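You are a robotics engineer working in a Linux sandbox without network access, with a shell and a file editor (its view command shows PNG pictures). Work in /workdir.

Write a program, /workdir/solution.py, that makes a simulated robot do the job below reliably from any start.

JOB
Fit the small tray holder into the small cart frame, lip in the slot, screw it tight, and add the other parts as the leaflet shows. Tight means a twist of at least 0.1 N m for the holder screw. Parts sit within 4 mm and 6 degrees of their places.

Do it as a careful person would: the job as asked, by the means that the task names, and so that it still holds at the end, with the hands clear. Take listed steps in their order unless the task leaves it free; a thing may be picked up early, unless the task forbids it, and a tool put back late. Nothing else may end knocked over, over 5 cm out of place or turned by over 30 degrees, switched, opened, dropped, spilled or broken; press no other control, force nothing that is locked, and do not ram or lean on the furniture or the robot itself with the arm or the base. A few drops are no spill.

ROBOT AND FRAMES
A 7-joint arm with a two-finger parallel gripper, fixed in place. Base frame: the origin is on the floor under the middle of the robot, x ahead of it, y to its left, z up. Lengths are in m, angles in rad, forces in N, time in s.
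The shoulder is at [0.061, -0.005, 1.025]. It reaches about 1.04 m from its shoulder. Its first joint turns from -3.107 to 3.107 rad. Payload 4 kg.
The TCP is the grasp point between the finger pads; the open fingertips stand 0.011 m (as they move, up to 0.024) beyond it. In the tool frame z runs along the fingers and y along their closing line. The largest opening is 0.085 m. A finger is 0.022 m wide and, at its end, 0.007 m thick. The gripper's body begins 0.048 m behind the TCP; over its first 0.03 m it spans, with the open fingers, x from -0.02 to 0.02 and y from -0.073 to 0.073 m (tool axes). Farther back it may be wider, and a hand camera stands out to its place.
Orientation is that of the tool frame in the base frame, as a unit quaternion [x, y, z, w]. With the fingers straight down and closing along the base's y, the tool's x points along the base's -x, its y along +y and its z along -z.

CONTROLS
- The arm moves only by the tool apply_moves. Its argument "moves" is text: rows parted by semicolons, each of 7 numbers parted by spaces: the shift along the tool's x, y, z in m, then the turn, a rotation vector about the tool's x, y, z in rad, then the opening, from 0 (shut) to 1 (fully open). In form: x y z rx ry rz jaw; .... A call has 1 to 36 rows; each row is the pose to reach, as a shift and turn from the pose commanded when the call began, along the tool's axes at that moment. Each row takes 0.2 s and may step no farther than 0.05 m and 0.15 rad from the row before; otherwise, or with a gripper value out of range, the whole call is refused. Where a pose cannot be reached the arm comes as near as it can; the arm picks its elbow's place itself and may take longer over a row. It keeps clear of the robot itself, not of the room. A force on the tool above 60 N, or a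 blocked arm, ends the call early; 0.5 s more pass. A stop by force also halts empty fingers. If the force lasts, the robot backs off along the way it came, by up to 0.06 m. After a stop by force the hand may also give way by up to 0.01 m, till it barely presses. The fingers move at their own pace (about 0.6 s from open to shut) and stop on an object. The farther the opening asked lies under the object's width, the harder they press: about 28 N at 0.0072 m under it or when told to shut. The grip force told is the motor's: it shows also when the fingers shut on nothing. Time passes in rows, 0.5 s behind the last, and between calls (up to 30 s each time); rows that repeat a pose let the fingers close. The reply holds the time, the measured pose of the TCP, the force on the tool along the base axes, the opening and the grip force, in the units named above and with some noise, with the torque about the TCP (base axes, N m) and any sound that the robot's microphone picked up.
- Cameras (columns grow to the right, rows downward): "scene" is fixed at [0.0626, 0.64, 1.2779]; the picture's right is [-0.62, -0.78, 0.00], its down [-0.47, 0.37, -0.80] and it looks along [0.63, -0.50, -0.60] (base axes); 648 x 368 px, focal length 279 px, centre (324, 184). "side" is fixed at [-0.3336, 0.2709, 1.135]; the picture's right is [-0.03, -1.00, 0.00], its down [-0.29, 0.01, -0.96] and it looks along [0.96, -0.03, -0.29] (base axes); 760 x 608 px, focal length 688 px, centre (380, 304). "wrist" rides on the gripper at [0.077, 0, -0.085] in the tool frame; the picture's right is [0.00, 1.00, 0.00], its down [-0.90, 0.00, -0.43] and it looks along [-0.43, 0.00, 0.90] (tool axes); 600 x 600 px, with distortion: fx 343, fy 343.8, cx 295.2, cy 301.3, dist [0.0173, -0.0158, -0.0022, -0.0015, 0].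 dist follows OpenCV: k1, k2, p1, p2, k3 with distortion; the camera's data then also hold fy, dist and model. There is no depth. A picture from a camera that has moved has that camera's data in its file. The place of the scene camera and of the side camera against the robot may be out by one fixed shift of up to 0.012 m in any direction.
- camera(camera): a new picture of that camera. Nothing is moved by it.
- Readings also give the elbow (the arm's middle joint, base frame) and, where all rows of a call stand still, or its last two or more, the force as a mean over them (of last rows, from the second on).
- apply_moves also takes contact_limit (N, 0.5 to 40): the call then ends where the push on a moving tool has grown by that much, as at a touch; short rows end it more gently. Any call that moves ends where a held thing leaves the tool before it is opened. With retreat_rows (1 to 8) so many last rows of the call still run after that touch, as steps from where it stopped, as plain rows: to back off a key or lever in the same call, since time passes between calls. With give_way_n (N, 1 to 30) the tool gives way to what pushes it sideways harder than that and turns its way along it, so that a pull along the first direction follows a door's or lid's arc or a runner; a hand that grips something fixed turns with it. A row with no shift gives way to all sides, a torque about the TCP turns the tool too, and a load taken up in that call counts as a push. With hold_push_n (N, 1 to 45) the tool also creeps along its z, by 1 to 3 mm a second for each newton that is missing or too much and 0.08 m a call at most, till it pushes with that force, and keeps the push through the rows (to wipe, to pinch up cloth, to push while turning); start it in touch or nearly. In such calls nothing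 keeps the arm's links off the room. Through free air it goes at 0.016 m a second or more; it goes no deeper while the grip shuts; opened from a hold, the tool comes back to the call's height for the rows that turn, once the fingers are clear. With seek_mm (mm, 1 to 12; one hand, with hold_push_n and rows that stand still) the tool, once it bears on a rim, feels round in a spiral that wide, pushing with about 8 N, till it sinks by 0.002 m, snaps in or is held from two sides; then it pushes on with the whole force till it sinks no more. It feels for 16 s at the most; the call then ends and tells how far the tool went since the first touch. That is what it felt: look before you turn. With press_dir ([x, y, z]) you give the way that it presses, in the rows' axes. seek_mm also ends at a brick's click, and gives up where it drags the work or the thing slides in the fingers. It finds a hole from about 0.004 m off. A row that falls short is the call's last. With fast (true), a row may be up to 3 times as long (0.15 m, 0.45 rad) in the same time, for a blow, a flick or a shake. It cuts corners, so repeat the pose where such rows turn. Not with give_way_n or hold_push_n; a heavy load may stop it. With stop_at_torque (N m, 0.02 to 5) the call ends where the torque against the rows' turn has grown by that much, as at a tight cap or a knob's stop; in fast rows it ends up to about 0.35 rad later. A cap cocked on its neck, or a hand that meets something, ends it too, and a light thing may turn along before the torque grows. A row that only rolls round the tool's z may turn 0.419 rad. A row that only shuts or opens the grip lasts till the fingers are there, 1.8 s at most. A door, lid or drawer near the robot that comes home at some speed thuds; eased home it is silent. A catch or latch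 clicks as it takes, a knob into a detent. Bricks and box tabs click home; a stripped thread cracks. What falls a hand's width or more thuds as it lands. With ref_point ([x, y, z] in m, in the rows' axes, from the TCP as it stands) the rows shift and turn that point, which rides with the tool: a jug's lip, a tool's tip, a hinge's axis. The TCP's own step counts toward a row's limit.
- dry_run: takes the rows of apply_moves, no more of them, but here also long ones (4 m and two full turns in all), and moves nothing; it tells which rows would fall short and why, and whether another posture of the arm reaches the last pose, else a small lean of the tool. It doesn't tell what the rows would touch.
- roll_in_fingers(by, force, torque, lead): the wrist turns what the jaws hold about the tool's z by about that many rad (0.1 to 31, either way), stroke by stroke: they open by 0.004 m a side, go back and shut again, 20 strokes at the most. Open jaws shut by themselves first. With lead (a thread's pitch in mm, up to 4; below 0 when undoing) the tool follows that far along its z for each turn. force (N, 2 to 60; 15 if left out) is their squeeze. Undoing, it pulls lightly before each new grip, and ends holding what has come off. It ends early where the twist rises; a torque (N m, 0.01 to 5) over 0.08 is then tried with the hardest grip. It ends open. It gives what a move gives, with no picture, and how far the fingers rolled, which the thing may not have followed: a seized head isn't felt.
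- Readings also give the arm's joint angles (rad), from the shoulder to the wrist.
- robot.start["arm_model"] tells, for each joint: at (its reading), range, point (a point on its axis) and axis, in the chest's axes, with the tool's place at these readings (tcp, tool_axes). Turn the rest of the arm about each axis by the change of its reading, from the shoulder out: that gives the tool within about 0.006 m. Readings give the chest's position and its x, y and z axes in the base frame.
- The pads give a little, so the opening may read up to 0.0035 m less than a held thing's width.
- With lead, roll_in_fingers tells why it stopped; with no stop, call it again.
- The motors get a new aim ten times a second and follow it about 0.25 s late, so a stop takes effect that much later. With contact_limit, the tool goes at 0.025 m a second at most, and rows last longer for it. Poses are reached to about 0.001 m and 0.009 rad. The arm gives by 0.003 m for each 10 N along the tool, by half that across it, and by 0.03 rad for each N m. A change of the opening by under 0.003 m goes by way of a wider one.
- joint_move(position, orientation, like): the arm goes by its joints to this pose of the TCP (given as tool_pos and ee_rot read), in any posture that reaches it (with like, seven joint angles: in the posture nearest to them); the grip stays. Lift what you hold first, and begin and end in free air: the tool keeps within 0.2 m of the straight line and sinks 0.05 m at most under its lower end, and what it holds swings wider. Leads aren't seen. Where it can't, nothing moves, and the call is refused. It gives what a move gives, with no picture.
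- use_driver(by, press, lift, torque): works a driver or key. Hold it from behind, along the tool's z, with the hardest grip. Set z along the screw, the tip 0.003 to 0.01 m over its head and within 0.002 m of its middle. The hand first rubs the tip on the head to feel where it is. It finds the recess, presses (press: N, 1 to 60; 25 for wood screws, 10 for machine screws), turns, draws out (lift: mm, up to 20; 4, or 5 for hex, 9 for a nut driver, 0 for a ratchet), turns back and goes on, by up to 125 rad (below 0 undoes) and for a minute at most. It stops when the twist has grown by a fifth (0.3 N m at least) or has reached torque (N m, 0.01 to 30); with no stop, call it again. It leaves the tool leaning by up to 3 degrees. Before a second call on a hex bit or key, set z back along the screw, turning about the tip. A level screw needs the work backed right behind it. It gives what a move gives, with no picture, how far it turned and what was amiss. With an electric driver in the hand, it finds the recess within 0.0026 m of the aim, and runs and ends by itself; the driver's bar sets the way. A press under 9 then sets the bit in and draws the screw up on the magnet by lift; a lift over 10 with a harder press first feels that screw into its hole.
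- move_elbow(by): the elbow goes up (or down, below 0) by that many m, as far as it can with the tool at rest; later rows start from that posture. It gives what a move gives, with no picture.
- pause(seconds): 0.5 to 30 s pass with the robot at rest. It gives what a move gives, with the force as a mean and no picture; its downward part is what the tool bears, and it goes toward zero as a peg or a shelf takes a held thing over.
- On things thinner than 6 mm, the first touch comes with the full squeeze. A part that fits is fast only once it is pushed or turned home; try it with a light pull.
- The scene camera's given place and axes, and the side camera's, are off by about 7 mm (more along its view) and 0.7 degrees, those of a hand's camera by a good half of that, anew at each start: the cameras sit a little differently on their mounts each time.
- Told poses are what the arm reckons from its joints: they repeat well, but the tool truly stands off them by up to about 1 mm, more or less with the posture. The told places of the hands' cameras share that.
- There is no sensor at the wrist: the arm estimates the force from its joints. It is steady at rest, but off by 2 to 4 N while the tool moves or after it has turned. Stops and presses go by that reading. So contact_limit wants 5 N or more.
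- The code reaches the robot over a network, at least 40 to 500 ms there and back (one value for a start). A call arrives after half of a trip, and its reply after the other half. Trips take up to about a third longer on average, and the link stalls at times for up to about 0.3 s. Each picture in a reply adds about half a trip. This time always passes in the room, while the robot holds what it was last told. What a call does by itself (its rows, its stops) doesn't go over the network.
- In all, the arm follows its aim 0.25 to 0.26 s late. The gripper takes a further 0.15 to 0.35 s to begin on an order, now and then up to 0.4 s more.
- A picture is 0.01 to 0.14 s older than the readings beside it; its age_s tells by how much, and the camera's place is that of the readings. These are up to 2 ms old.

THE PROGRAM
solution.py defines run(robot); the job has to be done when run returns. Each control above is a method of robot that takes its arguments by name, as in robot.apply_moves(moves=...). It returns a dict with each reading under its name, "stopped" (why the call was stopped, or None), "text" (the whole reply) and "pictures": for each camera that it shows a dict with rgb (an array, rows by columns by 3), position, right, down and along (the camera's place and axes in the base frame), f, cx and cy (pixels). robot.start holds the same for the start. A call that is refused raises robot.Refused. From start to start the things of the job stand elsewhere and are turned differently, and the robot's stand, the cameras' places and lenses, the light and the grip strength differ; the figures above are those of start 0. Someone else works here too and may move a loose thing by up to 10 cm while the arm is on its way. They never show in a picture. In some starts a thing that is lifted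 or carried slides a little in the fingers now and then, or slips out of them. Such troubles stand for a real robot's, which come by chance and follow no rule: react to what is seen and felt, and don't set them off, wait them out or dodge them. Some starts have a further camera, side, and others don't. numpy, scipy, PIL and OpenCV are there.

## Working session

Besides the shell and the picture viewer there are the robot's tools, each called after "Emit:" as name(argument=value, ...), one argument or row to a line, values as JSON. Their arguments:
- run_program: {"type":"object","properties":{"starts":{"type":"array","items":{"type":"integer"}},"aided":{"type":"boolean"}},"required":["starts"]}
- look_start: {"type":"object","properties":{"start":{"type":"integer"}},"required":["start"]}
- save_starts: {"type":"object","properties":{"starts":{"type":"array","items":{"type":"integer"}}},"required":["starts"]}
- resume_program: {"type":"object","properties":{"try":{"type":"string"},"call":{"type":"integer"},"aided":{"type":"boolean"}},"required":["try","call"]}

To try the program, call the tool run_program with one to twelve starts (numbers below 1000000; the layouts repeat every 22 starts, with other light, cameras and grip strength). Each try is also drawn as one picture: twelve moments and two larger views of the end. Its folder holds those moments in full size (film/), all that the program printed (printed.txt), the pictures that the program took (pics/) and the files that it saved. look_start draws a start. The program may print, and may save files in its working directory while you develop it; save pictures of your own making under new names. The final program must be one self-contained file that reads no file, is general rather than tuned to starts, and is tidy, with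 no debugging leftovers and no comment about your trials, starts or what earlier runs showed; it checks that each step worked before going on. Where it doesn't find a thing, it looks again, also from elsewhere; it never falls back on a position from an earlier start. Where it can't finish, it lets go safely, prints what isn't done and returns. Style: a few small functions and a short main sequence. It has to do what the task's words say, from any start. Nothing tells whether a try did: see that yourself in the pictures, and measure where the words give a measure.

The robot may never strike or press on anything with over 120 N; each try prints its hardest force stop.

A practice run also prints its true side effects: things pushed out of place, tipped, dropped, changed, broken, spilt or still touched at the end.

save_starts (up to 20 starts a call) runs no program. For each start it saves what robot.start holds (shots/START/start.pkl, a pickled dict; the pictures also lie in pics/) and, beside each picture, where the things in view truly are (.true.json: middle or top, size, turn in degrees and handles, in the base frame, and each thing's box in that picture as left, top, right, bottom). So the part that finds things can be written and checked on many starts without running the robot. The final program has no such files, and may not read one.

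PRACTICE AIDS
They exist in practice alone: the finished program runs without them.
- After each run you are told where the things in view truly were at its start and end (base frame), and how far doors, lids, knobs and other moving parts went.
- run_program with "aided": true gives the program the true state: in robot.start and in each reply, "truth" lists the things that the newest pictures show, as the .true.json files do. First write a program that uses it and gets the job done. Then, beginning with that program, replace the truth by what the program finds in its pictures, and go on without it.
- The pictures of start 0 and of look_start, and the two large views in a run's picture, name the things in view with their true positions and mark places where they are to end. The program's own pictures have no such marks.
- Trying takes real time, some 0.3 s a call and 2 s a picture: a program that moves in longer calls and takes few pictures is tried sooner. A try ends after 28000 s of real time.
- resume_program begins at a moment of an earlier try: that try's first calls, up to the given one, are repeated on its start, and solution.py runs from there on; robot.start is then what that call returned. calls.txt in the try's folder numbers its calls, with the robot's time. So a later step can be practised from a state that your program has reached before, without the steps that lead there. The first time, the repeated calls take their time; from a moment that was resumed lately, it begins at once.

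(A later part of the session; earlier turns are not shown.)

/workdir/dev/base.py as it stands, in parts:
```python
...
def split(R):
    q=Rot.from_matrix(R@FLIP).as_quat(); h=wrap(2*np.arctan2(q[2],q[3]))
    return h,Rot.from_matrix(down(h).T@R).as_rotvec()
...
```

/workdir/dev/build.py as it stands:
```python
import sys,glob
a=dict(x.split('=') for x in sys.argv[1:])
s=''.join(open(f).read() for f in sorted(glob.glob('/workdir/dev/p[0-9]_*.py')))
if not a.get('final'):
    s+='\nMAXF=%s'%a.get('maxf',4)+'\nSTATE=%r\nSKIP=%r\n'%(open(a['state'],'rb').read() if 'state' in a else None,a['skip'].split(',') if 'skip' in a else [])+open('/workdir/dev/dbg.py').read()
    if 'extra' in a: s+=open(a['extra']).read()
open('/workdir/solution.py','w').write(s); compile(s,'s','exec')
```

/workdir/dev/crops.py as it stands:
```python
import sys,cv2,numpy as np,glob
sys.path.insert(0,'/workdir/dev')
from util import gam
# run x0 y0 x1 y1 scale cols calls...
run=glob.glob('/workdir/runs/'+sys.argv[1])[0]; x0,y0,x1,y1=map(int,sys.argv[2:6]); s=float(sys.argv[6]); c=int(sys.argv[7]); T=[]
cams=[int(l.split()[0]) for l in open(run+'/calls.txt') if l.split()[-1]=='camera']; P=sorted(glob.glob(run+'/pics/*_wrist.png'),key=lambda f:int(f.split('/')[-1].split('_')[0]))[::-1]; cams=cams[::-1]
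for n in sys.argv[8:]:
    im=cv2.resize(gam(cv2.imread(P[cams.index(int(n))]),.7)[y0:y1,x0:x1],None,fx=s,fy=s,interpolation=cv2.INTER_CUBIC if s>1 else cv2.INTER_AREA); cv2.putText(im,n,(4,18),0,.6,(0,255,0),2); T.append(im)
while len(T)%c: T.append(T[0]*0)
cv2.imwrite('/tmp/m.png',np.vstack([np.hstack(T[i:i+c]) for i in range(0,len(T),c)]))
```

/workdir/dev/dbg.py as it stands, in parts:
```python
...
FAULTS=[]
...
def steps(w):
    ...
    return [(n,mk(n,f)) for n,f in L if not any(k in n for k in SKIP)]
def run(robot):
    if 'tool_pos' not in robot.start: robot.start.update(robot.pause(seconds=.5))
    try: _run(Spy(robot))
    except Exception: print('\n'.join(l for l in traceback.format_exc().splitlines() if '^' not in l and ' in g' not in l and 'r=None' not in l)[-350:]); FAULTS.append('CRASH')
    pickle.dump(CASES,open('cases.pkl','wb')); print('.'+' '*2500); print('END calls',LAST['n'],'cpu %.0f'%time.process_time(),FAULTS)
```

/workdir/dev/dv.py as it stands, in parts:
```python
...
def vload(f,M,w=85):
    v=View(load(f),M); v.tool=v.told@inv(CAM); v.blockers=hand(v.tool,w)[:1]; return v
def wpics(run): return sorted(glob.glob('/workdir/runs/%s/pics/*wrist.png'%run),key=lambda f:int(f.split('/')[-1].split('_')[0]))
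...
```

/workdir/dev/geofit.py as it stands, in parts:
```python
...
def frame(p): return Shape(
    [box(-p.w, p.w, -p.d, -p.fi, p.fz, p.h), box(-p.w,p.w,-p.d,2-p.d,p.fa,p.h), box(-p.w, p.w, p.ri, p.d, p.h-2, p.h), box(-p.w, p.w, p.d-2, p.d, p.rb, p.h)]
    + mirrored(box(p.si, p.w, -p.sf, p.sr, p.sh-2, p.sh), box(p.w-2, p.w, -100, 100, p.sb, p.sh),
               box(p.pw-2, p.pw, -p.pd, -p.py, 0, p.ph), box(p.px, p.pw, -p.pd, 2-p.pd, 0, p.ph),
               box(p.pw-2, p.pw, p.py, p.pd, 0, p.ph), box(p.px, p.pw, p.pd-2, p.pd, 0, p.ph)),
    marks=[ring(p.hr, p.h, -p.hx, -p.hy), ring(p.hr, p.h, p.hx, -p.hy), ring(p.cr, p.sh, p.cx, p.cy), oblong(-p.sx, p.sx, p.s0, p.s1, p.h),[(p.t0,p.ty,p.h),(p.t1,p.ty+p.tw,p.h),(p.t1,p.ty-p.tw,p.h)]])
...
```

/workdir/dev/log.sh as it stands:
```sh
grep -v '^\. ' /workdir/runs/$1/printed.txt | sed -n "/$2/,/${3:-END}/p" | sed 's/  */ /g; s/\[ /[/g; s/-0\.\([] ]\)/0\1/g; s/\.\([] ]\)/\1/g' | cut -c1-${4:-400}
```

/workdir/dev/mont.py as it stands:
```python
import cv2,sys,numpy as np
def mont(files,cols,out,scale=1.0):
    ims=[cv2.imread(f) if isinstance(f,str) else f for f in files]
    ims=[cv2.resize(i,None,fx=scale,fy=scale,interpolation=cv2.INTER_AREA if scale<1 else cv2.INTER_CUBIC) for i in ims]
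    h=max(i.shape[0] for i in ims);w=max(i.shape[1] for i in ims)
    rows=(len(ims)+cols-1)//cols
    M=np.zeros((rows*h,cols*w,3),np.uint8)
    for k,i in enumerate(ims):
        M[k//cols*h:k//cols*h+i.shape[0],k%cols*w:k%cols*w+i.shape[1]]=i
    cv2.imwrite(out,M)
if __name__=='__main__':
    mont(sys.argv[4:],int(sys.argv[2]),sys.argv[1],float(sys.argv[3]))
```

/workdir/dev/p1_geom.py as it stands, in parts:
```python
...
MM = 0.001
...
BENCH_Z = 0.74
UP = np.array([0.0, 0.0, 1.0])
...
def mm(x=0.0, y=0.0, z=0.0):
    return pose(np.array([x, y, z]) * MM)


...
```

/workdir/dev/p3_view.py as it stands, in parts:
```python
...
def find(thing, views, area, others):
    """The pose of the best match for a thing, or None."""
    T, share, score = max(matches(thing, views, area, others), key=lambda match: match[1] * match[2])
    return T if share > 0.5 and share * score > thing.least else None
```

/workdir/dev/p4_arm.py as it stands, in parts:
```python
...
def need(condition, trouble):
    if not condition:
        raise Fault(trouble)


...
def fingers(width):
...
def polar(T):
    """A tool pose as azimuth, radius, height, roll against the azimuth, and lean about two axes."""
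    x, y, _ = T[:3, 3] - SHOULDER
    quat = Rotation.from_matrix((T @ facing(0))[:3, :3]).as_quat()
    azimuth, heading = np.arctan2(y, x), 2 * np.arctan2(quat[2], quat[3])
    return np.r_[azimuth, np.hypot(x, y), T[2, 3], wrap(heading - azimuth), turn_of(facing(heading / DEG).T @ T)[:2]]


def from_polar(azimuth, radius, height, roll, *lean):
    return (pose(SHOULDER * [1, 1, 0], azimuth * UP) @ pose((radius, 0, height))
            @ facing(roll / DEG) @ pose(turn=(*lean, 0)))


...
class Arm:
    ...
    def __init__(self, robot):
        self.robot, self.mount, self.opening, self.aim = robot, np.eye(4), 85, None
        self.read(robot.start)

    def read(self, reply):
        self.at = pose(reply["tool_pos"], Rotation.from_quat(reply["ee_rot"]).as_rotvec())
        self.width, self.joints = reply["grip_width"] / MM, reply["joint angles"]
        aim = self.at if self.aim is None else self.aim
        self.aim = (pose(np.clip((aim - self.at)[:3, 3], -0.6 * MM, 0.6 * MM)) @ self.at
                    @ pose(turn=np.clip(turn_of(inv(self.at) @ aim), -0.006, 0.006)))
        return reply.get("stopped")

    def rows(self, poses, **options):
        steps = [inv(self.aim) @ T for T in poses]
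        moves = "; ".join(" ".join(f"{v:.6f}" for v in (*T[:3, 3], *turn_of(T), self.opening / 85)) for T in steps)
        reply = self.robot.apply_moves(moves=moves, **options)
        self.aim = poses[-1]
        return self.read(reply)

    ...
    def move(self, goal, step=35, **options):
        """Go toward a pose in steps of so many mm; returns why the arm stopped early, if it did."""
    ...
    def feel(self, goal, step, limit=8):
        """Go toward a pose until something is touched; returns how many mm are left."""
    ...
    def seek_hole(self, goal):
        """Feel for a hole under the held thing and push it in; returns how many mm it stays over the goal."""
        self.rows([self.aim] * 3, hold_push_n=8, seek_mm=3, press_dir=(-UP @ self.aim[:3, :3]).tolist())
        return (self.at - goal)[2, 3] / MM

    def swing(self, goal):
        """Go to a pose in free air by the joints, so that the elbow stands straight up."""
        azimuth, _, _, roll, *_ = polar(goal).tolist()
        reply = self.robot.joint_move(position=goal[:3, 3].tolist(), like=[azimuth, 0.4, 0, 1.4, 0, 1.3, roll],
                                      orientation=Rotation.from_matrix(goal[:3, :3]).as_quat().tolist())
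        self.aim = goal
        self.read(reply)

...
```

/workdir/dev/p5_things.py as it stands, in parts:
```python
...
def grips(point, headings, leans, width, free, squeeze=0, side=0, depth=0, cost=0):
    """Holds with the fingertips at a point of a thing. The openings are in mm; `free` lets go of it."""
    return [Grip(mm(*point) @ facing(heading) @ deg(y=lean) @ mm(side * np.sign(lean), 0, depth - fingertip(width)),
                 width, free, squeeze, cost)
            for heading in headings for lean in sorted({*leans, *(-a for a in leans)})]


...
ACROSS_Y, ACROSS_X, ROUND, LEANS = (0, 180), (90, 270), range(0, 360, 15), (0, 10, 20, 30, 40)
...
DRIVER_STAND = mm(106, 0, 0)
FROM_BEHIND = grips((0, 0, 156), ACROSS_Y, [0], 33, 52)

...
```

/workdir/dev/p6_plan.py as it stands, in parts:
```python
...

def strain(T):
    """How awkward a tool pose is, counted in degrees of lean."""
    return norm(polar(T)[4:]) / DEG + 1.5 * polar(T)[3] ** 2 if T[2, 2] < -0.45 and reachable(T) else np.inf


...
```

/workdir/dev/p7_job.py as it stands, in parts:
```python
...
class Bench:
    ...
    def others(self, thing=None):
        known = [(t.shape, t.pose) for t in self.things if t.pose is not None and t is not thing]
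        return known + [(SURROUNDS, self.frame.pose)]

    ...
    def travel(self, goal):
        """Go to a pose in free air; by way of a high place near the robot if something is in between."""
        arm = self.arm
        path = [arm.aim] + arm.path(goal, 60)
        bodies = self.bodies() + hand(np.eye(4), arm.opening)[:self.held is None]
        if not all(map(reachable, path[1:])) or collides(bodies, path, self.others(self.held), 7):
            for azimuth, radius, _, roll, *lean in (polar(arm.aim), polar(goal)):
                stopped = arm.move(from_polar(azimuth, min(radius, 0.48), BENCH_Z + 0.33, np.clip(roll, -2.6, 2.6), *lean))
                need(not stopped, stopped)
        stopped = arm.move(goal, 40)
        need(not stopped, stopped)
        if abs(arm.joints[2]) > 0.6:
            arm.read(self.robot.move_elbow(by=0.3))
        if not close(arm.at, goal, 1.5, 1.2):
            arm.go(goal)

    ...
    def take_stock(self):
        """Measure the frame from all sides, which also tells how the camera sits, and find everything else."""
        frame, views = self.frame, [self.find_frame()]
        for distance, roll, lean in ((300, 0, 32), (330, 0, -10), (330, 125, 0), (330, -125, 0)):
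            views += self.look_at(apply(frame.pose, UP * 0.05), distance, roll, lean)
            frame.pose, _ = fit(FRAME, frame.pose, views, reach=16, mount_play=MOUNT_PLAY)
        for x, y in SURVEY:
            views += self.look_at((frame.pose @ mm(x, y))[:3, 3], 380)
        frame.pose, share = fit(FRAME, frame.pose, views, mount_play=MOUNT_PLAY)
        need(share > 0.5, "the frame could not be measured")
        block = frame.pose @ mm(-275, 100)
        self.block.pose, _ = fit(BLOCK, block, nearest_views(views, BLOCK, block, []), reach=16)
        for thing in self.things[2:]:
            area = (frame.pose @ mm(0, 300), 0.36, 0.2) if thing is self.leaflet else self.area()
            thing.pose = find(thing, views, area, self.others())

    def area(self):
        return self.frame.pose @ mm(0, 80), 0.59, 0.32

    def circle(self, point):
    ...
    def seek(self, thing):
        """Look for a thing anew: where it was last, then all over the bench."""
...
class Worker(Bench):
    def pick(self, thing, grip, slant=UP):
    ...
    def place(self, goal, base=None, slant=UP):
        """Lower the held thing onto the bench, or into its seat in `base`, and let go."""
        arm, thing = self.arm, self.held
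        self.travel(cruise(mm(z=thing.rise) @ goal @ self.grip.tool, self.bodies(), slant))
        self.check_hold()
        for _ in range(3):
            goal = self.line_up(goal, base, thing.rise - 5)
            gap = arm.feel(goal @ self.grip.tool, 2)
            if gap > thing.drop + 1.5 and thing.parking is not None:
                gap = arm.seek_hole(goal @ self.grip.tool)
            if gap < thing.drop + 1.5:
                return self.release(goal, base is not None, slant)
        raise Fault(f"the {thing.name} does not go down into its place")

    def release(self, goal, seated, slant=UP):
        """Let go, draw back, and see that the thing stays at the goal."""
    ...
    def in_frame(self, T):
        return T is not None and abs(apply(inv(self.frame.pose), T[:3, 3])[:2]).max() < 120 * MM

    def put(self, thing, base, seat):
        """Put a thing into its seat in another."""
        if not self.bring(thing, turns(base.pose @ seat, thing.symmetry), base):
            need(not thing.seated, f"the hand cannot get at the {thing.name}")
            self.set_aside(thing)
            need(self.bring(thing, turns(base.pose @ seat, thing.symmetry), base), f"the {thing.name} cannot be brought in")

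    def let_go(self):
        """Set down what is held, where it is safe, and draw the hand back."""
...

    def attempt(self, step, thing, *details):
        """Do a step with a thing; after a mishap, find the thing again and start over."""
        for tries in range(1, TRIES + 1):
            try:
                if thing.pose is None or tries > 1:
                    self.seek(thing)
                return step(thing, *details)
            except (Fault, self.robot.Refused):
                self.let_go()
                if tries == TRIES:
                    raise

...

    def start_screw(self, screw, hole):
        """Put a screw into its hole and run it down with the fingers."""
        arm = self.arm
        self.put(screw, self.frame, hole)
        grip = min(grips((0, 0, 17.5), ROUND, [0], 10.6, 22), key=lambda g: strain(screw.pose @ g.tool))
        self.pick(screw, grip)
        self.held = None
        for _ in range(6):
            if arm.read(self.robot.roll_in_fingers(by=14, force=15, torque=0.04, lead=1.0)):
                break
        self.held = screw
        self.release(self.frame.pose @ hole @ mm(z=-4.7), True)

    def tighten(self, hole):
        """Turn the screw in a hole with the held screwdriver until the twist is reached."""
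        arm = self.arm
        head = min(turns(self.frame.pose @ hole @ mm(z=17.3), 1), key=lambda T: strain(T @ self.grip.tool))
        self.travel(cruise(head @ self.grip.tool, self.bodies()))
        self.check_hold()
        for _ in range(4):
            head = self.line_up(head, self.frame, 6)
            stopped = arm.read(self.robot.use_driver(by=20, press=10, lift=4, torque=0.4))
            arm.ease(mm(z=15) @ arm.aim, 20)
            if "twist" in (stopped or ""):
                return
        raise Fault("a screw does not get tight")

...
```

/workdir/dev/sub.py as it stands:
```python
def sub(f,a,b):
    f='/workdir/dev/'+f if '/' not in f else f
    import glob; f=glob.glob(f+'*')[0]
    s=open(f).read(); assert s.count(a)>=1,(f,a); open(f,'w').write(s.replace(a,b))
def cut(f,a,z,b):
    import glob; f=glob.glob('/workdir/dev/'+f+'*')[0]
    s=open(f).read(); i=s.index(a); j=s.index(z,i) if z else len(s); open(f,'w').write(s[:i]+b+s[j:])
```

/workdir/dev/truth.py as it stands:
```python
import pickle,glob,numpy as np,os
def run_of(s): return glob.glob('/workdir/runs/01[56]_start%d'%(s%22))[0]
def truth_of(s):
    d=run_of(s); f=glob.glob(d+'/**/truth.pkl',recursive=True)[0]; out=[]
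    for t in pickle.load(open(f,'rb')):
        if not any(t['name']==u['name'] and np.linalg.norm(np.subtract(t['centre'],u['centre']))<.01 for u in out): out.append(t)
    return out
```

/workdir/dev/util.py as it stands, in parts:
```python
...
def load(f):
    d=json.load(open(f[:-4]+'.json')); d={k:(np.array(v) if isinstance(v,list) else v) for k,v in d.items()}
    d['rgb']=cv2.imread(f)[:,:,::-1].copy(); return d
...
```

```bash
cd /workdir; sh dev/log.sh 030_start17 "== put in the first" "== tighten" 260 | grep -v move_elbow; sh dev/log.sh 029_start14 "== put in the first" "END" 200 | grep -v "move_elbow" | head -40
```

```text
== put in the first screw @93 t=175 cpu=23
 @93 pick first screw [-337.8 156.2 0 ] y0 t0.0 roll/lean [-6 0 0] w 10.6
 @96 confirm first screw 0.82 moved [0.5 0.2 0 0 0 -0.1] [-337.4 156.4 0 ] y-0 t0.0 TRUE d[0.2 0.1 0 ] t0
 @100 confirm first screw 0.89 moved [0.4 -0.1 0 0 0 -0.4] [-337 156.4 0 ] y-0 t0.0 TRUE d[0.8 0.2 0 ] t2
 w 10.4 f 29.5
 @102 place [-58 -99 75] y-30 t0.0 roll/lean [-8 0 0]
 @105 hold first screw w10.4 ['0.92', '0.91', '0.92', '0.77', '0.90'] [-0.1 0 -0.1 0 0 0 ] TRUE d[0.3 -0.1 0.2] t2
 @107 hold first screw w10.4 ['0.92', '0.91', '0.91', '0.75', '0.89'] [0 0.1 -0.1 0 0 0 ] TRUE d[0.5 -0.5 0.3] t2
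 @107 confirm frame 0.91 moved [0.1 0.3 0 0 0 -0.1] [0 0 0] y0 t0.0 
 release at [-57.8 -98.9 75.1] y-30 t0.2
 @112 confirm first screw 0.84 moved [0.2 0.3 -0.1 0.1 0 -0.2] [-57.7 -98.9 74.9] y-30 t0.1 TRUE d[0 -0.5 0.1] t0
 @113 pick first screw [-57.7 -98.9 74.9] y-30 t0.1 roll/lean [7 0 0] w 10.6
 @116 confirm first screw 0.79 moved [0.2 -0.1 0 0 0 0 ] [-57.6 -99.1 74.9] y-30 t0.1 TRUE d[0 -0.3 0.1] t0
 @120 confirm first screw 0.65 moved [-0.7 -2.5 0 0 0 -0.3] [-59.4 -100.9 74.9] y-30 t0.1 TRUE d[1.8 1.6 0.1] t0
 w 10.8 f 29.5
 @121 roll_in_fingers [-57.3 -99.4 115.7] [0.4, -0.1, -0.6] 0.0166 {'fingers rolled': 13.998, 'strokes': 6}
 @122 roll_in_fingers [-57.7 -99.4 113.7] [-1.8, -2.5, 1.4] 0.0173 {'fingers rolled': 13.998, 'strokes': 6}
 @123 roll_in_fingers [-57.5 -99.5 111.8] [-0.2, -1.2, -1.0] 0.0166 {'stopped': 'the twist at the wrist rose to the torque asked for', 'fingers rolled': 9.966, 'strokes': 5}
 release at [-57.3 -96.6 70 ] y-169 t0.4
 @126 confirm first screw 0.64 moved [1.1 -0.4 0 0.2 0.2 0.3] [-56.9 -99.4 70.3] y0 t0.3 TRUE d[-0.8 0.1 -1.3] t0
== put in the second screw @127 t=393 cpu=24
 @127 pick second screw [-259.2 213 0 ] y-1 t0.0 roll/lean [1 0 0] w 10.6
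 @131 confirm second screw 0.82 moved [0.3 0.1 0 0 0 -0.1] [-258.9 213.1 0 ] y-1 t0.0 TRUE d[0.5 -0.3 0 ] t0
 @135 confirm second screw 0.80 moved [-0.1 -0.1 0 0 0 0.1] [-259 213 0] y-1 t0.0 TRUE d[0.6 -0.3 0 ] t2
 w 10.4 f 29.4
 @137 place [58 -99 75] y-30 t0.0 roll/lean [8 0 0]
 @139 hold second screw w10.4 ['0.85', '0.95', '0.95', '0.79', '0.93'] [-0.1 0 -0.1 0 0 0 ] TRUE d[0.6 -0.4 0 ] t2
 @141 hold second screw w10.4 ['0.70', '0.93', '0.62', '0.71', '0.94'] [-0.3 0 0 0 0 0 ] USED [-0.3 -0.4 -0.6 -0.4 -1.3 0.1] TRUE d[0.7 -0.7 0.6] t2
 @141 confirm frame 0.86 moved [0.3 0.2 0 0 0 0 ] [0 0 0] y-0 t0.0 
 release at [57.7 -99 74.6] y-30 t0.2
 @146 confirm second screw 0.86 moved [0.1 0.4 -0.1 0.3 -0.3 0.2] [58.3 -98.7 74.9] y-30 t0.4 TRUE d[-0.1 -0.9 0.1] t0
 @147 pick second screw [58.3 -98.7 74.9] y-30 t0.4 roll/lean [-7 0 0] w 10.6
 @150 confirm second screw 0.84 moved [0 -0.3 0 0 0 0.1] [58.2 -99 74.9] y-30 t0.4 TRUE d[0 -0.7 0.1] t0
 @154 confirm second screw 0.86 moved [0 0.2 0 0 0 -0.2] [58.3 -98.7 74.9] y-30 t0.4 TRUE d[-0.1 -0.9 0.1] t0
 w 10.4 f 30.1
 @155 roll_in_fingers [57.4 -99.6 115.5] [-2.8, -0.4, 2.0] 0.0166 {'fingers rolled': 13.998, 'strokes': 6}
 @156 roll_in_fingers [58 -99.3 113.4] [-2.2, -1.0, 1.6] 0.0158 {'fingers rolled': 13.998, 'strokes': 6}
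 @157 roll_in_fingers [57.5 -99 112.4] [-3.2, -0.2, -0.4] 0.0169 {'stopped': 'the twist at the wrist rose to the torque asked for', 'fingers rolled': 9.18, 'strokes': 5}
 release at [58.6 -98.6 70.5] y-143 t0.8
 @160 confirm second screw 0.93 moved [0.5 -1.1 0 0.3 0.2 0 ] [58.5 -100.1 70.3] y-0 t0.4 TRUE d[-0.4 0.5 -1.3] t0
== tighten the screws @161 t=612 cpu=25
== put in the first screw @82 t=159 cpu=19
 @82 pick first screw [-105.2 175.7 0 ] y-0 t0.0 roll/lean [1 0 0] w 10.6
 @85 confirm first screw 0.59 moved [0.5 -0.3 0 0 0 0.1] [-104.7 175.4 0 ] y-0 t0.0 TRUE d[-0.2 0 0 ] t0
 @89 confirm first screw 0.76 moved [0 -0.2 0 0 0 -0.4] [-104.7 175.2 0 ] y-1 t0.0 TRUE d[-0.2 0.2 0 ] t0
 w 10.5 f 22.5
 @91 place [-58 -99 77.5] y0 t0.0 roll/lean [-1 0 0]
 @92 apply_moves [-98.1 116 162.9] [1.5, -0.1, -2.8] 0.0 {'stopped': 'stopped in row 3: the held thing left the tool; the commande'}
 @92 FAULT stopped in row 3: the held thing left the tool; the commanded pose is now the measured one
, thing.symmetry), base):
 ~~~~~~~~~~^^^^^^^^^^^^^^^^^^^^^^^^^^^^^^^^^^^^^^^^^^^^^^^^^^^^^^
 File "solution.py", line 930, in bring
 self.place(move.goal, base if len(moves) == 1 else None, move.slant_in)
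 ~~~~~~~~~~^^^^^^^^^^^^^^^^^^^^^^^^^^^^^^^^^^^^^^^^^^^^^^^^^^^^^^^^^^^^^
 File "solution.py", line 1062, in g
 try: r=None; r=f(s,*a,**k); return r
 ~^^^^^^^^^^
 File "solution.py", line 890, in place
 self.travel(cruise(mm(z=thing.rise) @ goal @ self.grip.tool, self.bodies(), slant))
 ~~~~~~~~~~~^^^^^^^^^^^^^^^^^^^^^^^^^^^^^^^^^^^^^^^^^^^^^^^^^^^^^^^^^^^^^^^^^^^^^^^^
 File "solution.py", line 775, in travel
 need(not stopped, stopped)
 ~~~~^^^^^^^^^^^^^^^^^^^^^^
 File "solution.py", line 383, in need
 raise Fault(trouble)
<run_path>.Fault: stopped in row 3: the held thing left the tool; the commanded pose is now the measured one

END calls 92 cpu 19 ['@92 stopped in row 3: the held thing left the tool; the commande', 'CRASH']
```

```bash
cd /workdir; python - <<'E'
exec(open('/workdir/dev/sub.py').read())
sub('p4_',"""self.robot, self.mount, self.opening, self.aim = robot, np.eye(4), 85, None""","""self.robot, self.mount, self.opening, self.aim, self.heard = robot, np.eye(4), 85, None, \"\"""")
sub('p4_',"""        aim = self.at if self.aim is None else self.aim
""","""        self.heard += str(reply.get("heard") or "")
        aim = self.at if self.aim is None else self.aim
""")
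sub('p4_',"""        self.rows([self.aim] * 3, hold_push_n=8, seek_mm=3, press_dir=(-UP @ self.aim[:3, :3]).tolist())
        return (self.at - goal)[2, 3] / MM
""","""        self.rows([self.aim] * 3, hold_push_n=8, seek_mm=3, press_dir=(-UP @ self.aim[:3, :3]).tolist())
        gap = (self.at - goal)[2, 3] / MM
        self.rows([mm(z=3) @ self.aim])
        return gap

    def snap_in(self, goal):
        \"\"\"Press the held thing home, with the arm as a spring; returns whether it has snapped.\"\"\"
        self.rows([mm(z=-depth) @ goal for depth in (0, 2, 4, 6, 8, 8, 8, 5, 2)])
        return "snap" in self.heard
""")
sub('p7_',"""            gap = arm.feel(goal @ self.grip.tool, 2)
""","""            arm.heard = ""
            gap = arm.feel(goal @ self.grip.tool, 2)
""")
sub('p7_',"""            if gap < thing.drop + 1.5:
""","""            if gap < thing.drop + 1.5 and ((thing, base) != (self.clip, self.frame) or arm.snap_in(goal @ self.grip.tool)):
""")
cut('p7_',"    def start_screw","    def tighten",'''    def start_screw(self, screw, hole):
        """Put a screw into its hole and run it down with the fingers."""
        if not (screw.seated and self.in_frame(screw.pose)):
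            self.put(screw, self.frame, hole)
        self.pick(screw, min(FROM_ABOVE, key=lambda grip: strain(screw.pose @ grip.tool)))
        down = any(self.arm.read(self.robot.roll_in_fingers(by=14, force=15, torque=0.04, lead=1.0)) for _ in range(5))
        self.release(self.frame.pose @ hole @ RUN_DOWN, True)
        need(down, f"the {screw.name} does not run down")

''')
sub('p7_',"self.frame.pose @ hole @ mm(z=17.3)","self.frame.pose @ hole @ RUN_DOWN @ mm(z=22)")
sub('p5_',"FROM_BEHIND =","RUN_DOWN = mm(z=-5.7)\nFROM_ABOVE = grips((0, 0, 17.5), ROUND, [0], 10.6, 22)\nFROM_BEHIND =")
sub('p7_',"""            thing.pose = find(thing, views, area, self.others())
""","""            thing.pose = find(thing, views, area, self.others())
        for thing in self.things[3:]:
            if thing.pose is None:
                self.seek(thing)
""")
sub('p7_',"if thing.pose is None or tries > 1:","if tries > 1:")
sub('p7_',"""    def attempt(self""",'''    def withdraw(self):
        """Let go of everything and take the hand well clear of the work."""
        with suppress(Fault, self.robot.Refused):
            self.let_go()
            self.travel(high_place(self.arm.aim))

    def attempt(self''')
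sub('p7_',"""            for azimuth, radius, _, roll, *lean in (polar(arm.aim), polar(goal)):
                stopped = arm.move(from_polar(azimuth, min(radius, 0.48), BENCH_Z + 0.33, np.clip(roll, -2.6, 2.6), *lean))
""","""            for T in (arm.aim, goal):
                stopped = arm.move(high_place(T))
""")
sub('p6_',"def strain(T):",'''def high_place(T):
    """A pose like the given one, but high over the bench and near the robot."""
    azimuth, radius, _, roll, *lean = polar(T)
    return from_polar(azimuth, min(radius, 0.48), BENCH_Z + 0.33, np.clip(roll, -2.6, 2.6), *lean)


def strain(T):''')
cut('p8_',"def run(robot)",None,'''def run(robot):
    worker = Worker(robot)
    todo = steps(worker)
    try:
        while todo:
            todo[0][1]()
            del todo[0]
    except (Fault, robot.Refused) as trouble:
        print(f"Stopped: {trouble}. Not done: {', '.join(name for name, _ in todo)}.")
    worker.withdraw()
''')
sub('dbg.py',"print('.'+' '*2500); ","")
sub('dbg.py',"""def run(robot):
""","""def run(robot):
    import contextlib
    with open('log.txt','w') as f, contextlib.redirect_stdout(f): run2(robot)
    print('END calls',LAST['n'],FAULTS)
def run2(robot):
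""")
E
sed -i "s#grep -v '^\\\\. ' /workdir/runs/\$1/printed.txt#cat /workdir/runs/\$1/log.txt#" dev/log.sh; cat dev/log.sh; python dev/build.py maxf=6
```

```text
cat /workdir/runs/$1/log.txt | sed -n "/$2/,/${3:-END}/p" | sed 's/  */ /g; s/\[ /[/g; s/-0\.\([] ]\)/0\1/g; s/\.\([] ]\)/\1/g' | cut -c1-${4:-400}
```

Emit:
run_program(
  starts=[21,2,10,0,19,14],
  aided=true,
)

```text
start 21: the program ran to its end; ended at 2121 s after 754 calls; force stops 0; side effects: none; picture: runs/042_start21/film.png
truly, at the start (base frame, m): small tray holder middle [0.341, 0.302, 0.769], turned -58.0 degrees; grease cup middle [0.618, -0.072, 0.755], turned 112.0 degrees; foil insert middle [0.704, -0.195, 0.756], turned -27.0 degrees; small drip tray middle [0.857, -0.039, 0.763], turned -121.0 degrees; drain strainer middle [0.657, 0.118, 0.754], turned -23.0 degrees; holder screw middle [0.497, 0.499, 0.751], turned -37.0 degrees; holder screw middle [0.524, 0.567, 0.751], turned -84.0 degrees; hose clip middle [0.585, 0.432, 0.757], turned -92.0 degrees
truly, at the end (base frame, m): small tray holder middle [0.589, 0.156, 0.816], turned -45.0 degrees; grease cup middle [0.591, 0.158, 0.776], turned 136.0 degrees; foil insert middle [0.605, 0.173, 0.805], turned -66.0 degrees; small drip tray middle [0.857, -0.039, 0.763], turned -121.0 degrees; drain strainer middle [0.515, 0.374, 0.761], turned 64.0 degrees; holder screw middle [0.562, 0.046, 0.82], turned -106.0 degrees; holder screw middle [0.48, 0.128, 0.82], turned -152.0 degrees; hose clip middle [0.585, 0.432, 0.757], turned -92.0 degrees
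END calls 754 ['@315 the grease cup does not sit as it should', '@360 the foil insert does not sit as it should', '@458 the foil insert is not to be seen', '@557 the foil insert is not to be seen', '@655 the foil insert is not to be seen', '@753 the foil insert is not to be seen']

start 2: the program ran to its end; ended at 607 s after 216 calls; force stops 0; side effects: none; picture: runs/042_start2/film.png
truly, at the start (base frame, m): small tray holder middle [0.331, 0.285, 0.769], turned -41.0 degrees; grease cup middle [0.521, 0.148, 0.755], turned 139.0 degrees; foil insert middle [0.802, -0.247, 0.756], turned -121.0 degrees; small drip tray middle [0.779, -0.035, 0.763], turned -48.0 degrees; drain strainer middle [0.655, 0.148, 0.754], turned 74.0 degrees; holder screw middle [0.506, 0.255, 0.751], turned 135.0 degrees; holder screw middle [0.514, 0.289, 0.751], turned -80.0 degrees; hose clip middle [0.417, 0.392, 0.749], turned 66.0 degrees
truly, at the end (base frame, m): small tray holder middle [0.589, 0.154, 0.816], turned -45.0 degrees; grease cup middle [0.661, -0.151, 0.755], turned 139.0 degrees; foil insert middle [0.802, -0.247, 0.756], turned -121.0 degrees; small drip tray middle [0.779, -0.035, 0.763], turned -48.0 degrees; drain strainer middle [0.515, 0.374, 0.761], turned 131.0 degrees; holder screw middle [0.48, 0.128, 0.821], turned 56.0 degrees; holder screw middle [0.514, 0.289, 0.751], turned -80.0 degrees; hose clip middle [0.417, 0.392, 0.749], turned 66.0 degrees; grease catcher leaflet middle [0.742, 0.421, 0.873], turned -45.0 degrees; cross screwdriver middle [0.222, 0.392, 0.755], turned 50.0 degrees
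END calls 216 ['@162 the second screw is not where it was', '@174 the second screw is not where it was', '@186 the second screw is not where it was', '@199 the second screw is not where it was', '@212 the second screw is not where it was']

start 10: the program ran to its end; ended at 332 s after 158 calls; force stops 0; side effects: none; picture: runs/042_start10/film.png
truly, at the start (base frame, m): small tray holder middle [0.406, 0.334, 0.769], turned -85.0 degrees; grease cup middle [0.37, -0.215, 0.755], turned 115.0 degrees; foil insert middle [0.32, -0.361, 0.756], turned -65.0 degrees; small drip tray middle [0.575, -0.264, 0.763], turned 178.0 degrees; drain strainer middle [0.622, 0.126, 0.754], turned 5.0 degrees; holder screw middle [0.327, 0.092, 0.751], turned 14.0 degrees; holder screw middle [0.488, 0.088, 0.751], turned 43.0 degrees; hose clip middle [0.745, 0.313, 0.757], turned 63.0 degrees; grease catcher leaflet middle [0.818, 0.044, 0.873], turned -90.0 degrees
truly, at the end (base frame, m): small tray holder middle [0.477, 0.043, 0.816], turned -90.0 degrees; grease cup middle [0.37, -0.215, 0.755], turned 115.0 degrees; foil insert middle [0.32, -0.361, 0.756], turned -65.0 degrees; small drip tray middle [0.575, -0.264, 0.763], turned 178.0 degrees; holder screw middle [0.39, 0.1, 0.831], turned 89.0 degrees; hose clip middle [0.745, 0.313, 0.757], turned 63.0 degrees
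END calls 158 ['@107 the first screw is not where it was', '@116 a pose is out of reach', '@128 a pose is out of reach', '@141 a pose is out of reach', '@153 a pose is out of reach', '@158 a pose is out of reach']

start 0: the program ran to its end; ended at 2026 s after 668 calls; force stops 0; side effects: none; picture: runs/042_start0/film.png
truly, at the start (base frame, m): small tray holder middle [0.283, 0.402, 0.769], turned -38.0 degrees; grease cup middle [0.605, 0.047, 0.755], turned 129.0 degrees; foil insert middle [0.787, -0.012, 0.756], turned 98.0 degrees; small drip tray middle [0.757, 0.229, 0.763], turned 154.0 degrees; drain strainer middle [0.521, 0.264, 0.754], turned -140.0 degrees; holder screw middle [0.598, 0.487, 0.751], turned 141.0 degrees; holder screw middle [0.592, 0.34, 0.751], turned -101.0 degrees; hose clip middle [0.468, 0.613, 0.757], turned 4.0 degrees
truly, at the end (base frame, m): small tray holder middle [0.517, 0.297, 0.816], turned -45.0 degrees; grease cup middle [0.519, 0.301, 0.776], turned 135.0 degrees; foil insert middle [0.51, 0.317, 0.809], turned 70.0 degrees; small drip tray middle [0.757, 0.229, 0.763], turned 154.0 degrees; drain strainer middle [0.445, 0.516, 0.761], turned -104.0 degrees; holder screw middle [0.409, 0.27, 0.82], turned 96.0 degrees; holder screw middle [0.491, 0.188, 0.82], turned -140.0 degrees; hose clip middle [0.468, 0.613, 0.757], turned 4.0 degrees
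END calls 668 ['@335 the foil insert does not sit as it should', '@361 the foil insert does not sit as it should', '@460 the foil insert is not to be seen', '@564 the foil insert is not to be seen', '@667 the foil insert is not to be seen']

start 19: the program ran to its end; ended at 2253 s after 764 calls; force stops 0; side effects: none; picture: runs/042_start19/film.png
truly, at the start (base frame, m): small tray holder middle [0.496, -0.002, 0.769], turned -88.0 degrees; grease cup middle [0.506, -0.491, 0.755], turned 138.0 degrees; foil insert middle [0.446, -0.701, 0.756], turned 54.0 degrees; small drip tray middle [0.719, -0.601, 0.763], turned -116.0 degrees; drain strainer middle [0.595, -0.236, 0.754], turned 122.0 degrees; holder screw middle [0.63, 0.032, 0.751], turned 68.0 degrees; holder screw middle [0.741, 0.052, 0.751], turned -90.0 degrees; hose clip middle [0.743, 0.093, 0.749], turned 177.0 degrees; cross screwdriver middle [0.629, 0.188, 0.755], turned -1.0 degrees
truly, at the end (base frame, m): small tray holder middle [0.577, -0.256, 0.816], turned -90.0 degrees; grease cup middle [0.58, -0.257, 0.776], turned 90.0 degrees; foil insert middle [0.416, -0.339, 0.772], turned 47.0 degrees; small drip tray middle [0.719, -0.601, 0.763], turned -116.0 degrees; drain strainer middle [0.679, -0.05, 0.761], turned 151.0 degrees; holder screw middle [0.48, -0.314, 0.82], turned -161.0 degrees; hose clip middle [0.743, 0.093, 0.749], turned 177.0 degrees; cross screwdriver middle [0.629, 0.188, 0.755], turned -2.0 degrees
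END calls 764 ['@311 the foil insert does not sit as it should', '@421 the foil insert is not to be seen', '@535 the foil insert is not to be seen', '@648 the foil insert is not to be seen', '@762 the foil insert is not to be seen']

start 14: the program ran to its end; ended at 348 s after 133 calls; force stops 0; side effects: none; picture: runs/042_start14/film.png
truly, at the start (base frame, m): small tray holder middle [0.537, -0.081, 0.769], turned -130.0 degrees; grease cup middle [0.205, -0.356, 0.755], turned 136.0 degrees; foil insert middle [0.134, -0.483, 0.756], turned 138.0 degrees; small drip tray middle [0.315, -0.575, 0.763], turned -92.0 degrees; drain strainer middle [0.476, -0.244, 0.754], turned 157.0 degrees; holder screw middle [0.777, -0.063, 0.751], turned -27.0 degrees; holder screw middle [0.638, -0.358, 0.751], turned -115.0 degrees; hose clip middle [0.703, -0.298, 0.757], turned 130.0 degrees; cross screwdriver middle [0.623, 0.014, 0.755], turned -45.0 degrees
truly, at the end (base frame, m): small tray holder middle [0.537, -0.081, 0.769], turned -130.0 degrees; grease cup middle [0.205, -0.356, 0.755], turned 136.0 degrees; foil insert middle [0.134, -0.483, 0.756], turned 138.0 degrees; small drip tray middle [0.315, -0.575, 0.763], turned -92.0 degrees; drain strainer middle [0.476, -0.244, 0.754], turned 157.0 degrees; holder screw middle [0.777, -0.063, 0.751], turned -27.0 degrees; holder screw middle [0.638, -0.358, 0.751], turned -115.0 degrees; hose clip middle [0.703, -0.298, 0.757], turned 130.0 degrees
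END calls 133 ['@132 the tray holder is not to be seen']
```

```bash
cd /workdir; ls -d runs/042*; ls -l --time-style=full-iso runs/042*/log.txt runs/042*/pics/000_wrist.png | cut -c30-
```

```text
runs/042_start0
runs/042_start10
runs/042_start14
runs/042_start19
runs/042_start2
runs/042_start21
07 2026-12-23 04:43:54.636800214 +0000 runs/042_start0/log.txt
35 1970-01-01 00:00:00.000000000 +0000 runs/042_start0/pics/000_wrist.png
73 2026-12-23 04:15:39.093671378 +0000 runs/042_start10/log.txt
98 1970-01-01 00:00:00.000000000 +0000 runs/042_start10/pics/000_wrist.png
48 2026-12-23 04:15:32.825405716 +0000 runs/042_start14/log.txt
86 1970-01-01 00:00:00.000000000 +0000 runs/042_start14/pics/000_wrist.png
33 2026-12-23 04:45:57.274946671 +0000 runs/042_start19/log.txt
64 1970-01-01 00:00:00.000000000 +0000 runs/042_start19/pics/000_wrist.png
30 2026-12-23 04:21:37.596148319 +0000 runs/042_start2/log.txt
16 1970-01-01 00:00:00.000000000 +0000 runs/042_start2/pics/000_wrist.png
82 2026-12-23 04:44:25.981478817 +0000 runs/042_start21/log.txt
69 1970-01-01 00:00:00.000000000 +0000 runs/042_start21/pics/000_wrist.png
```

```bash
cd /workdir; sh dev/log.sh 042_start14 . END 160 | grep -v move_elbow | head -20; echo; sh dev/log.sh 042_start2 "== put in the second" END 160 | grep -v move_elbow | head -12; echo;  sh dev/log.sh 042_start10 "== fit" END 200 | head -42
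```

```text
== find the parts @0 t=0 cpu=1
 match leaflet [24.8 229.7 0 ] y1 t0.0 0.67/0.38 alt 0.32/0.32
 match tray holder [-224.4 -90.5 0 ] y5 t0.0 0.27/0.42 
 match drip tray [277 106.8 0 ] y44 t0.0 0.51/0.56 alt 0.33/0.44
 match grease cup [199.3 -132.6 0 ] y91 t0.0 0.73/0.56 alt 0.41/0.48
 match foil insert [339.2 -84.7 0 ] y94 t0.0 0.64/0.51 
 match screwdriver [-348.2 -0.3 4.7] y-91 t86.7 0.57/0.40 alt 0.23/0.31
 match strainer [-71.3 -20.2 0 ] y2 t0.0 0.59/0.29 
 match hose clip [-189.4 179.1 0 ] y89 t0.0 0.37/0.45 alt 0.26/0.26
 match first screw [337.3 363.4 2.7] y-106 t82.0 0.76/0.59 alt 0.64/0.38
 match second screw [-403.9 62 0 ] y0 t0.0 0.64/0.38 alt 0.33/0.58
 match tray holder [-191.7 -44.1 0 ] y-178 t0.0 0.28/0.19 alt 0.24/0.19
 match tray holder [-223.2 -91.8 0 ] y5 t0.0 0.35/0.36 alt 0.21/0.24
 match tray holder [-223.2 -91.8 0 ] y5 t0.0 0.35/0.38 alt 0.13/0.24
 match tray holder [-223.2 -91.8 0 ] y5 t0.0 0.35/0.38 alt 0.13/0.24
 match tray holder [-223.2 -91.8 0 ] y5 t0.0 0.35/0.38 alt 0.13/0.24
 match tray holder [-223.2 -91.8 0 ] y5 t0.0 0.35/0.38 alt 0.13/0.24
 match tray holder [-223.2 -91.8 0 ] y5 t0.0 0.35/0.38 alt 0.13/0.24
 match tray holder [-223.2 -91.8 0 ] y5 t0.0 0.35/0.38 alt 0.13/0.24
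 match tray holder [-223.2 -91.8 0 ] y5 t0.0 0.35/0.38 alt 0.13/0.24

== put in the second screw @157 t=476 cpu=30
 @157 pick second screw [-147.2 39.1 0 ] y2 t0.0 roll/lean [-76 0 0] w 10.6
 @162 confirm second screw 0.00 moved [0 0 0 0 0 0] [-147.2 39.1 0 ] y2 t0.0 TRUE d[-0.4 0.1 0 ] t0
 @162 FAULT the second screw is not where it was
 w 21.8 f 0.1
 match second screw [-147.4 39.4 0 ] y1 t0.0 0.91/0.43 alt 0.92/0.14
 @170 SEEK second screw [-147.4 39.4 0 ] y1 t0.0
 @170 pick second screw [-147.4 39.4 0 ] y1 t0.0 roll/lean [-77 0 0] w 10.6
 @174 confirm second screw 0.00 moved [0 0 0 0 0 0] [-147.4 39.4 0 ] y1 t0.0 TRUE d[-0.2 -0.2 0 ] t0
 @174 FAULT the second screw is not where it was
 w 22.6 f 0.1
 match second screw [-147.2 39.3 0 ] y-0 t0.0 0.90/0.42 alt 0.36/0.20

== fit the holder @58 t=132 cpu=24
 @58 pick tray holder [-291.2 -69.5 0 ] y5 t0.0 roll/lean [56 0 0] w 26
 @61 confirm tray holder 0.73 moved [0.8 -1.1 0 0 0 0.2] [-290.3 -70.5 0 ] y5 t0.0 TRUE d[0.6 -0.3 0.4] t0
 @65 confirm tray holder 0.84 moved [-0.2 -0.2 0 0 0 -0.1] [-290.4 -70.7 0 ] y5 t0.0 TRUE d[0.7 -0.1 0.4] t0
 w 26.0 f 24.7
 @67 place [0 0 47] y0 t0.0 roll/lean [85 0 0]
 @69 hold tray holder w26.0 ['0.49', '0.77', '0.75', '0.40', '0.39'] [0.2 0.3 -0.6 0.4 0 0.1] USED [-0.3 0.9 -1.4 1.4 0.6 0.1] TRUE d[1.1 -0.1 0.2] t1
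 @71 hold tray holder w26.0 ['0.81', '0.79', '0.80', '0.37', '0.41'] [0 0.2 -0.1 0.1 -0.1 -0.1] TRUE d[0.9 0.1 0.3] t0
 @71 confirm frame 0.75 moved [0.1 -0.9 0 0 0 0 ] [0 0 0] y-0 t0.0 
 @73 apply_moves [-0.2 92.7 109.6] [-1.7, -0.1, -3.3] 0.026 {'stopped': 'stopped in row 10: the force on the tool changed by as much '}
 @74 apply_moves [-0.1 92.5 109.4] [-0.6, -1.4, -3.2] 0.026 {'stopped': 'stopped in row 4: the force on the tool changed by as much a'}
 release at [-0.2 1.2 50.8] y0 t0.7
 @77 confirm tray holder 0.82 moved [0.1 1.6 -0.2 0.6 0.1 0.1] [0.1 1.6 46.8] y0 t0.6 TRUE d[1.3 -0.1 0.6] t0
== put in the first screw @78 t=167 cpu=25
 @78 pick first screw [-48.3 -151.5 0 ] y1 t0.0 roll/lean [-20 0 0] w 10.6
 @81 confirm first screw 0.90 moved [-0.1 0.7 0 0 0 0.5] [-48.4 -150.8 0 ] y1 t0.0 TRUE d[1 -1.5 0 ] t0
 @85 confirm first screw 0.00 moved [0 0 0 0 0 0] [-48.4 -150.8 0 ] y1 t0.0 TRUE d[1 -1.5 0 ] t4
 w 10.9 f 25.1
 @87 place [-58 -99 75] y30 t0.0 roll/lean [11 0 0]
 @89 hold first screw w10.9 ['0.50', '0.53', '0.55', '0.59', '0.79'] [-0.2 0 0 0 0 0 ] USED [-1.2 -6 -0.7 -15.3 -0.3 0.5] TRUE d[0.1 1.6 1.3] t3
 @91 hold first screw w10.4 ['0.62', '0.75', '0.67', '0.70', '0.87'] [0 -0.2 0.1 0 0 0 ] USED [0.2 -4.5 0.2 -11 0 0.3] TRUE d[-0.6 3.1 1.3] t16
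 @91 confirm frame 0.81 moved [-0.2 0.6 0 0 0 0 ] [0 0 0] y-0 t0.0 
 @95 apply_moves [-53.4 -103.2 126.2] [-0.5, -3.5, 4.5] 0.0104 {'stopped': 'stopped in row 8: the force on the tool changed by as much a', 'out of reach, approached as far as the arm can': 'row 8 (row
 @96 apply_moves [-53.4 -102.2 126.1] [1.2, 0.7, -1.0] 0.0104 {'stopped': 'stopped in row 3: the force on the tool changed by as much a'}
 @97 apply_moves [-48 -101.2 120.1] [0.0, 0.2, 1.6] 0.0104 {'out of reach, approached as far as the arm can': 'row 3 (row 3: joint 4 at its end (1 is at the shoulder); short by 0.0 m and 0.0 rad)', 't
 release at [-53 -95.8 80.2] y30 t0.9
 @102 confirm first screw 0.61 moved [2.7 0.3 -0.1 -0.1 0.2 0.2] [-55.8 -97.4 74.9] y30 t0.2 TRUE d[0.6 7.3 5.1] t80
 @103 pick first screw [-55.8 -97.4 74.9] y30 t0.2 roll/lean [-3 0 0] w 10.6
 @105 move_elbow [-55.5 -97.8 161.8] [1.5, 1.3, -0.4] 0.0216 {'out of reach, approached as far as the arm can': 'row 1'}
 @107 confirm first screw 0.45 moved [-1.4 -1.9 0 0 0 -0.1] [-55.8 -97.4 74.9] y30 t0.2 TRUE d[0.6 7.3 5.1] t80
 @107 FAULT the first screw is not where it was
 w 21.6 f 0.1
 @113 move_elbow [-35.1 -89.5 243.9] [-1.0, -0.7, 0.0] 0.0851 {'out of reach, approached as far as the arm can': 'row 1'}
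 @116 FAULT a pose is out of reach
 @116 SEEK first screw [-55.8 -97.4 74.9] y30 t0.2
 @119 move_elbow [-110.7 -60.8 249.1] [-0.9, -1.3, -0.8] 0.0851 {'out of reach, approached as far as the arm can': 'row 1'}
 @122 move_elbow [-25 -194.2 232.9] [0.2, 0.5, 0.2] 0.0851 {'out of reach, approached as far as the arm can': 'row 1'}
 @125 move_elbow [-35 -88.9 243.2] [-2.1, 0.9, -1.5] 0.0851 {'out of reach, approached as far as the arm can': 'row 1'}
 @128 FAULT a pose is out of reach
 @128 SEEK first screw [-55.8 -97.4 74.9] y30 t0.2
 @131 move_elbow [-110.2 -61.6 248.4] [-0.6, 0.3, -1.8] 0.0851 {'out of reach, approached as far as the arm can': 'row 1'}
 @134 move_elbow [-25 -195 232.8] [-1.0, 0.6, -1.0] 0.0851 {'out of reach, approached as far as the arm can': 'row 1'}
```

```bash
cd /workdir; cat >> dev/dv.py <<'E'
def pics(run,ns,M,w=85):
    run=glob.glob('/workdir/runs/'+run)[0].split('/')[-1]
    cams=[int(l.split()[0]) for l in open('/workdir/runs/%s/calls.txt'%run) if l.split()[-1]=='camera'][::-1]; P=wpics(run)[::-1]
    return [vload(P[cams.index(n)],M,w) for n in ns if n in cams]
def state(run,k=1): return pickle.load(open(sorted(glob.glob('/workdir/runs/%s/state_*.pkl'%run))[k],'rb'))
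E
grep " F " runs/042_start*/log.txt; python dev/crops.py 042_start14 0 0 600 600 .45 5 $(grep camera runs/042_start14/calls.txt | head -20 | cut -d' ' -f1)
```

```text
runs/042_start0/log.txt: F [518.6 299.3 740.    0.    0.  -44.9] M [-1.1  2.4 -5.9  0.2 -0.1  0.1]
runs/042_start10/log.txt: F [480.2  44.6 740.   -0.   -0.  -90. ] M [ 2.6 -0.7  4.1  0.4  0.3 -0.2]
runs/042_start14/log.txt: F [ 444.6 -294.1  740.    -0.    -0.  -134.6] M [-9.1  6.2 -2.7  0.2 -0.3  0. ]
runs/042_start19/log.txt: F [ 577.8 -256.3  740.    -0.    -0.   -90.1] M [-2.4  1.1  4.9  0.1 -0.  -0.1]
runs/042_start2/log.txt: F [591.  157.2 740.    0.    0.  -45. ] M [ 0.2  3.4 -6.6 -0.3  0.1  0.1]
runs/042_start21/log.txt: F [590.9 156.7 740.    0.    0.  -45. ] M [-0.5 -6.  -7.2 -0.2 -0.  -0.2]
```

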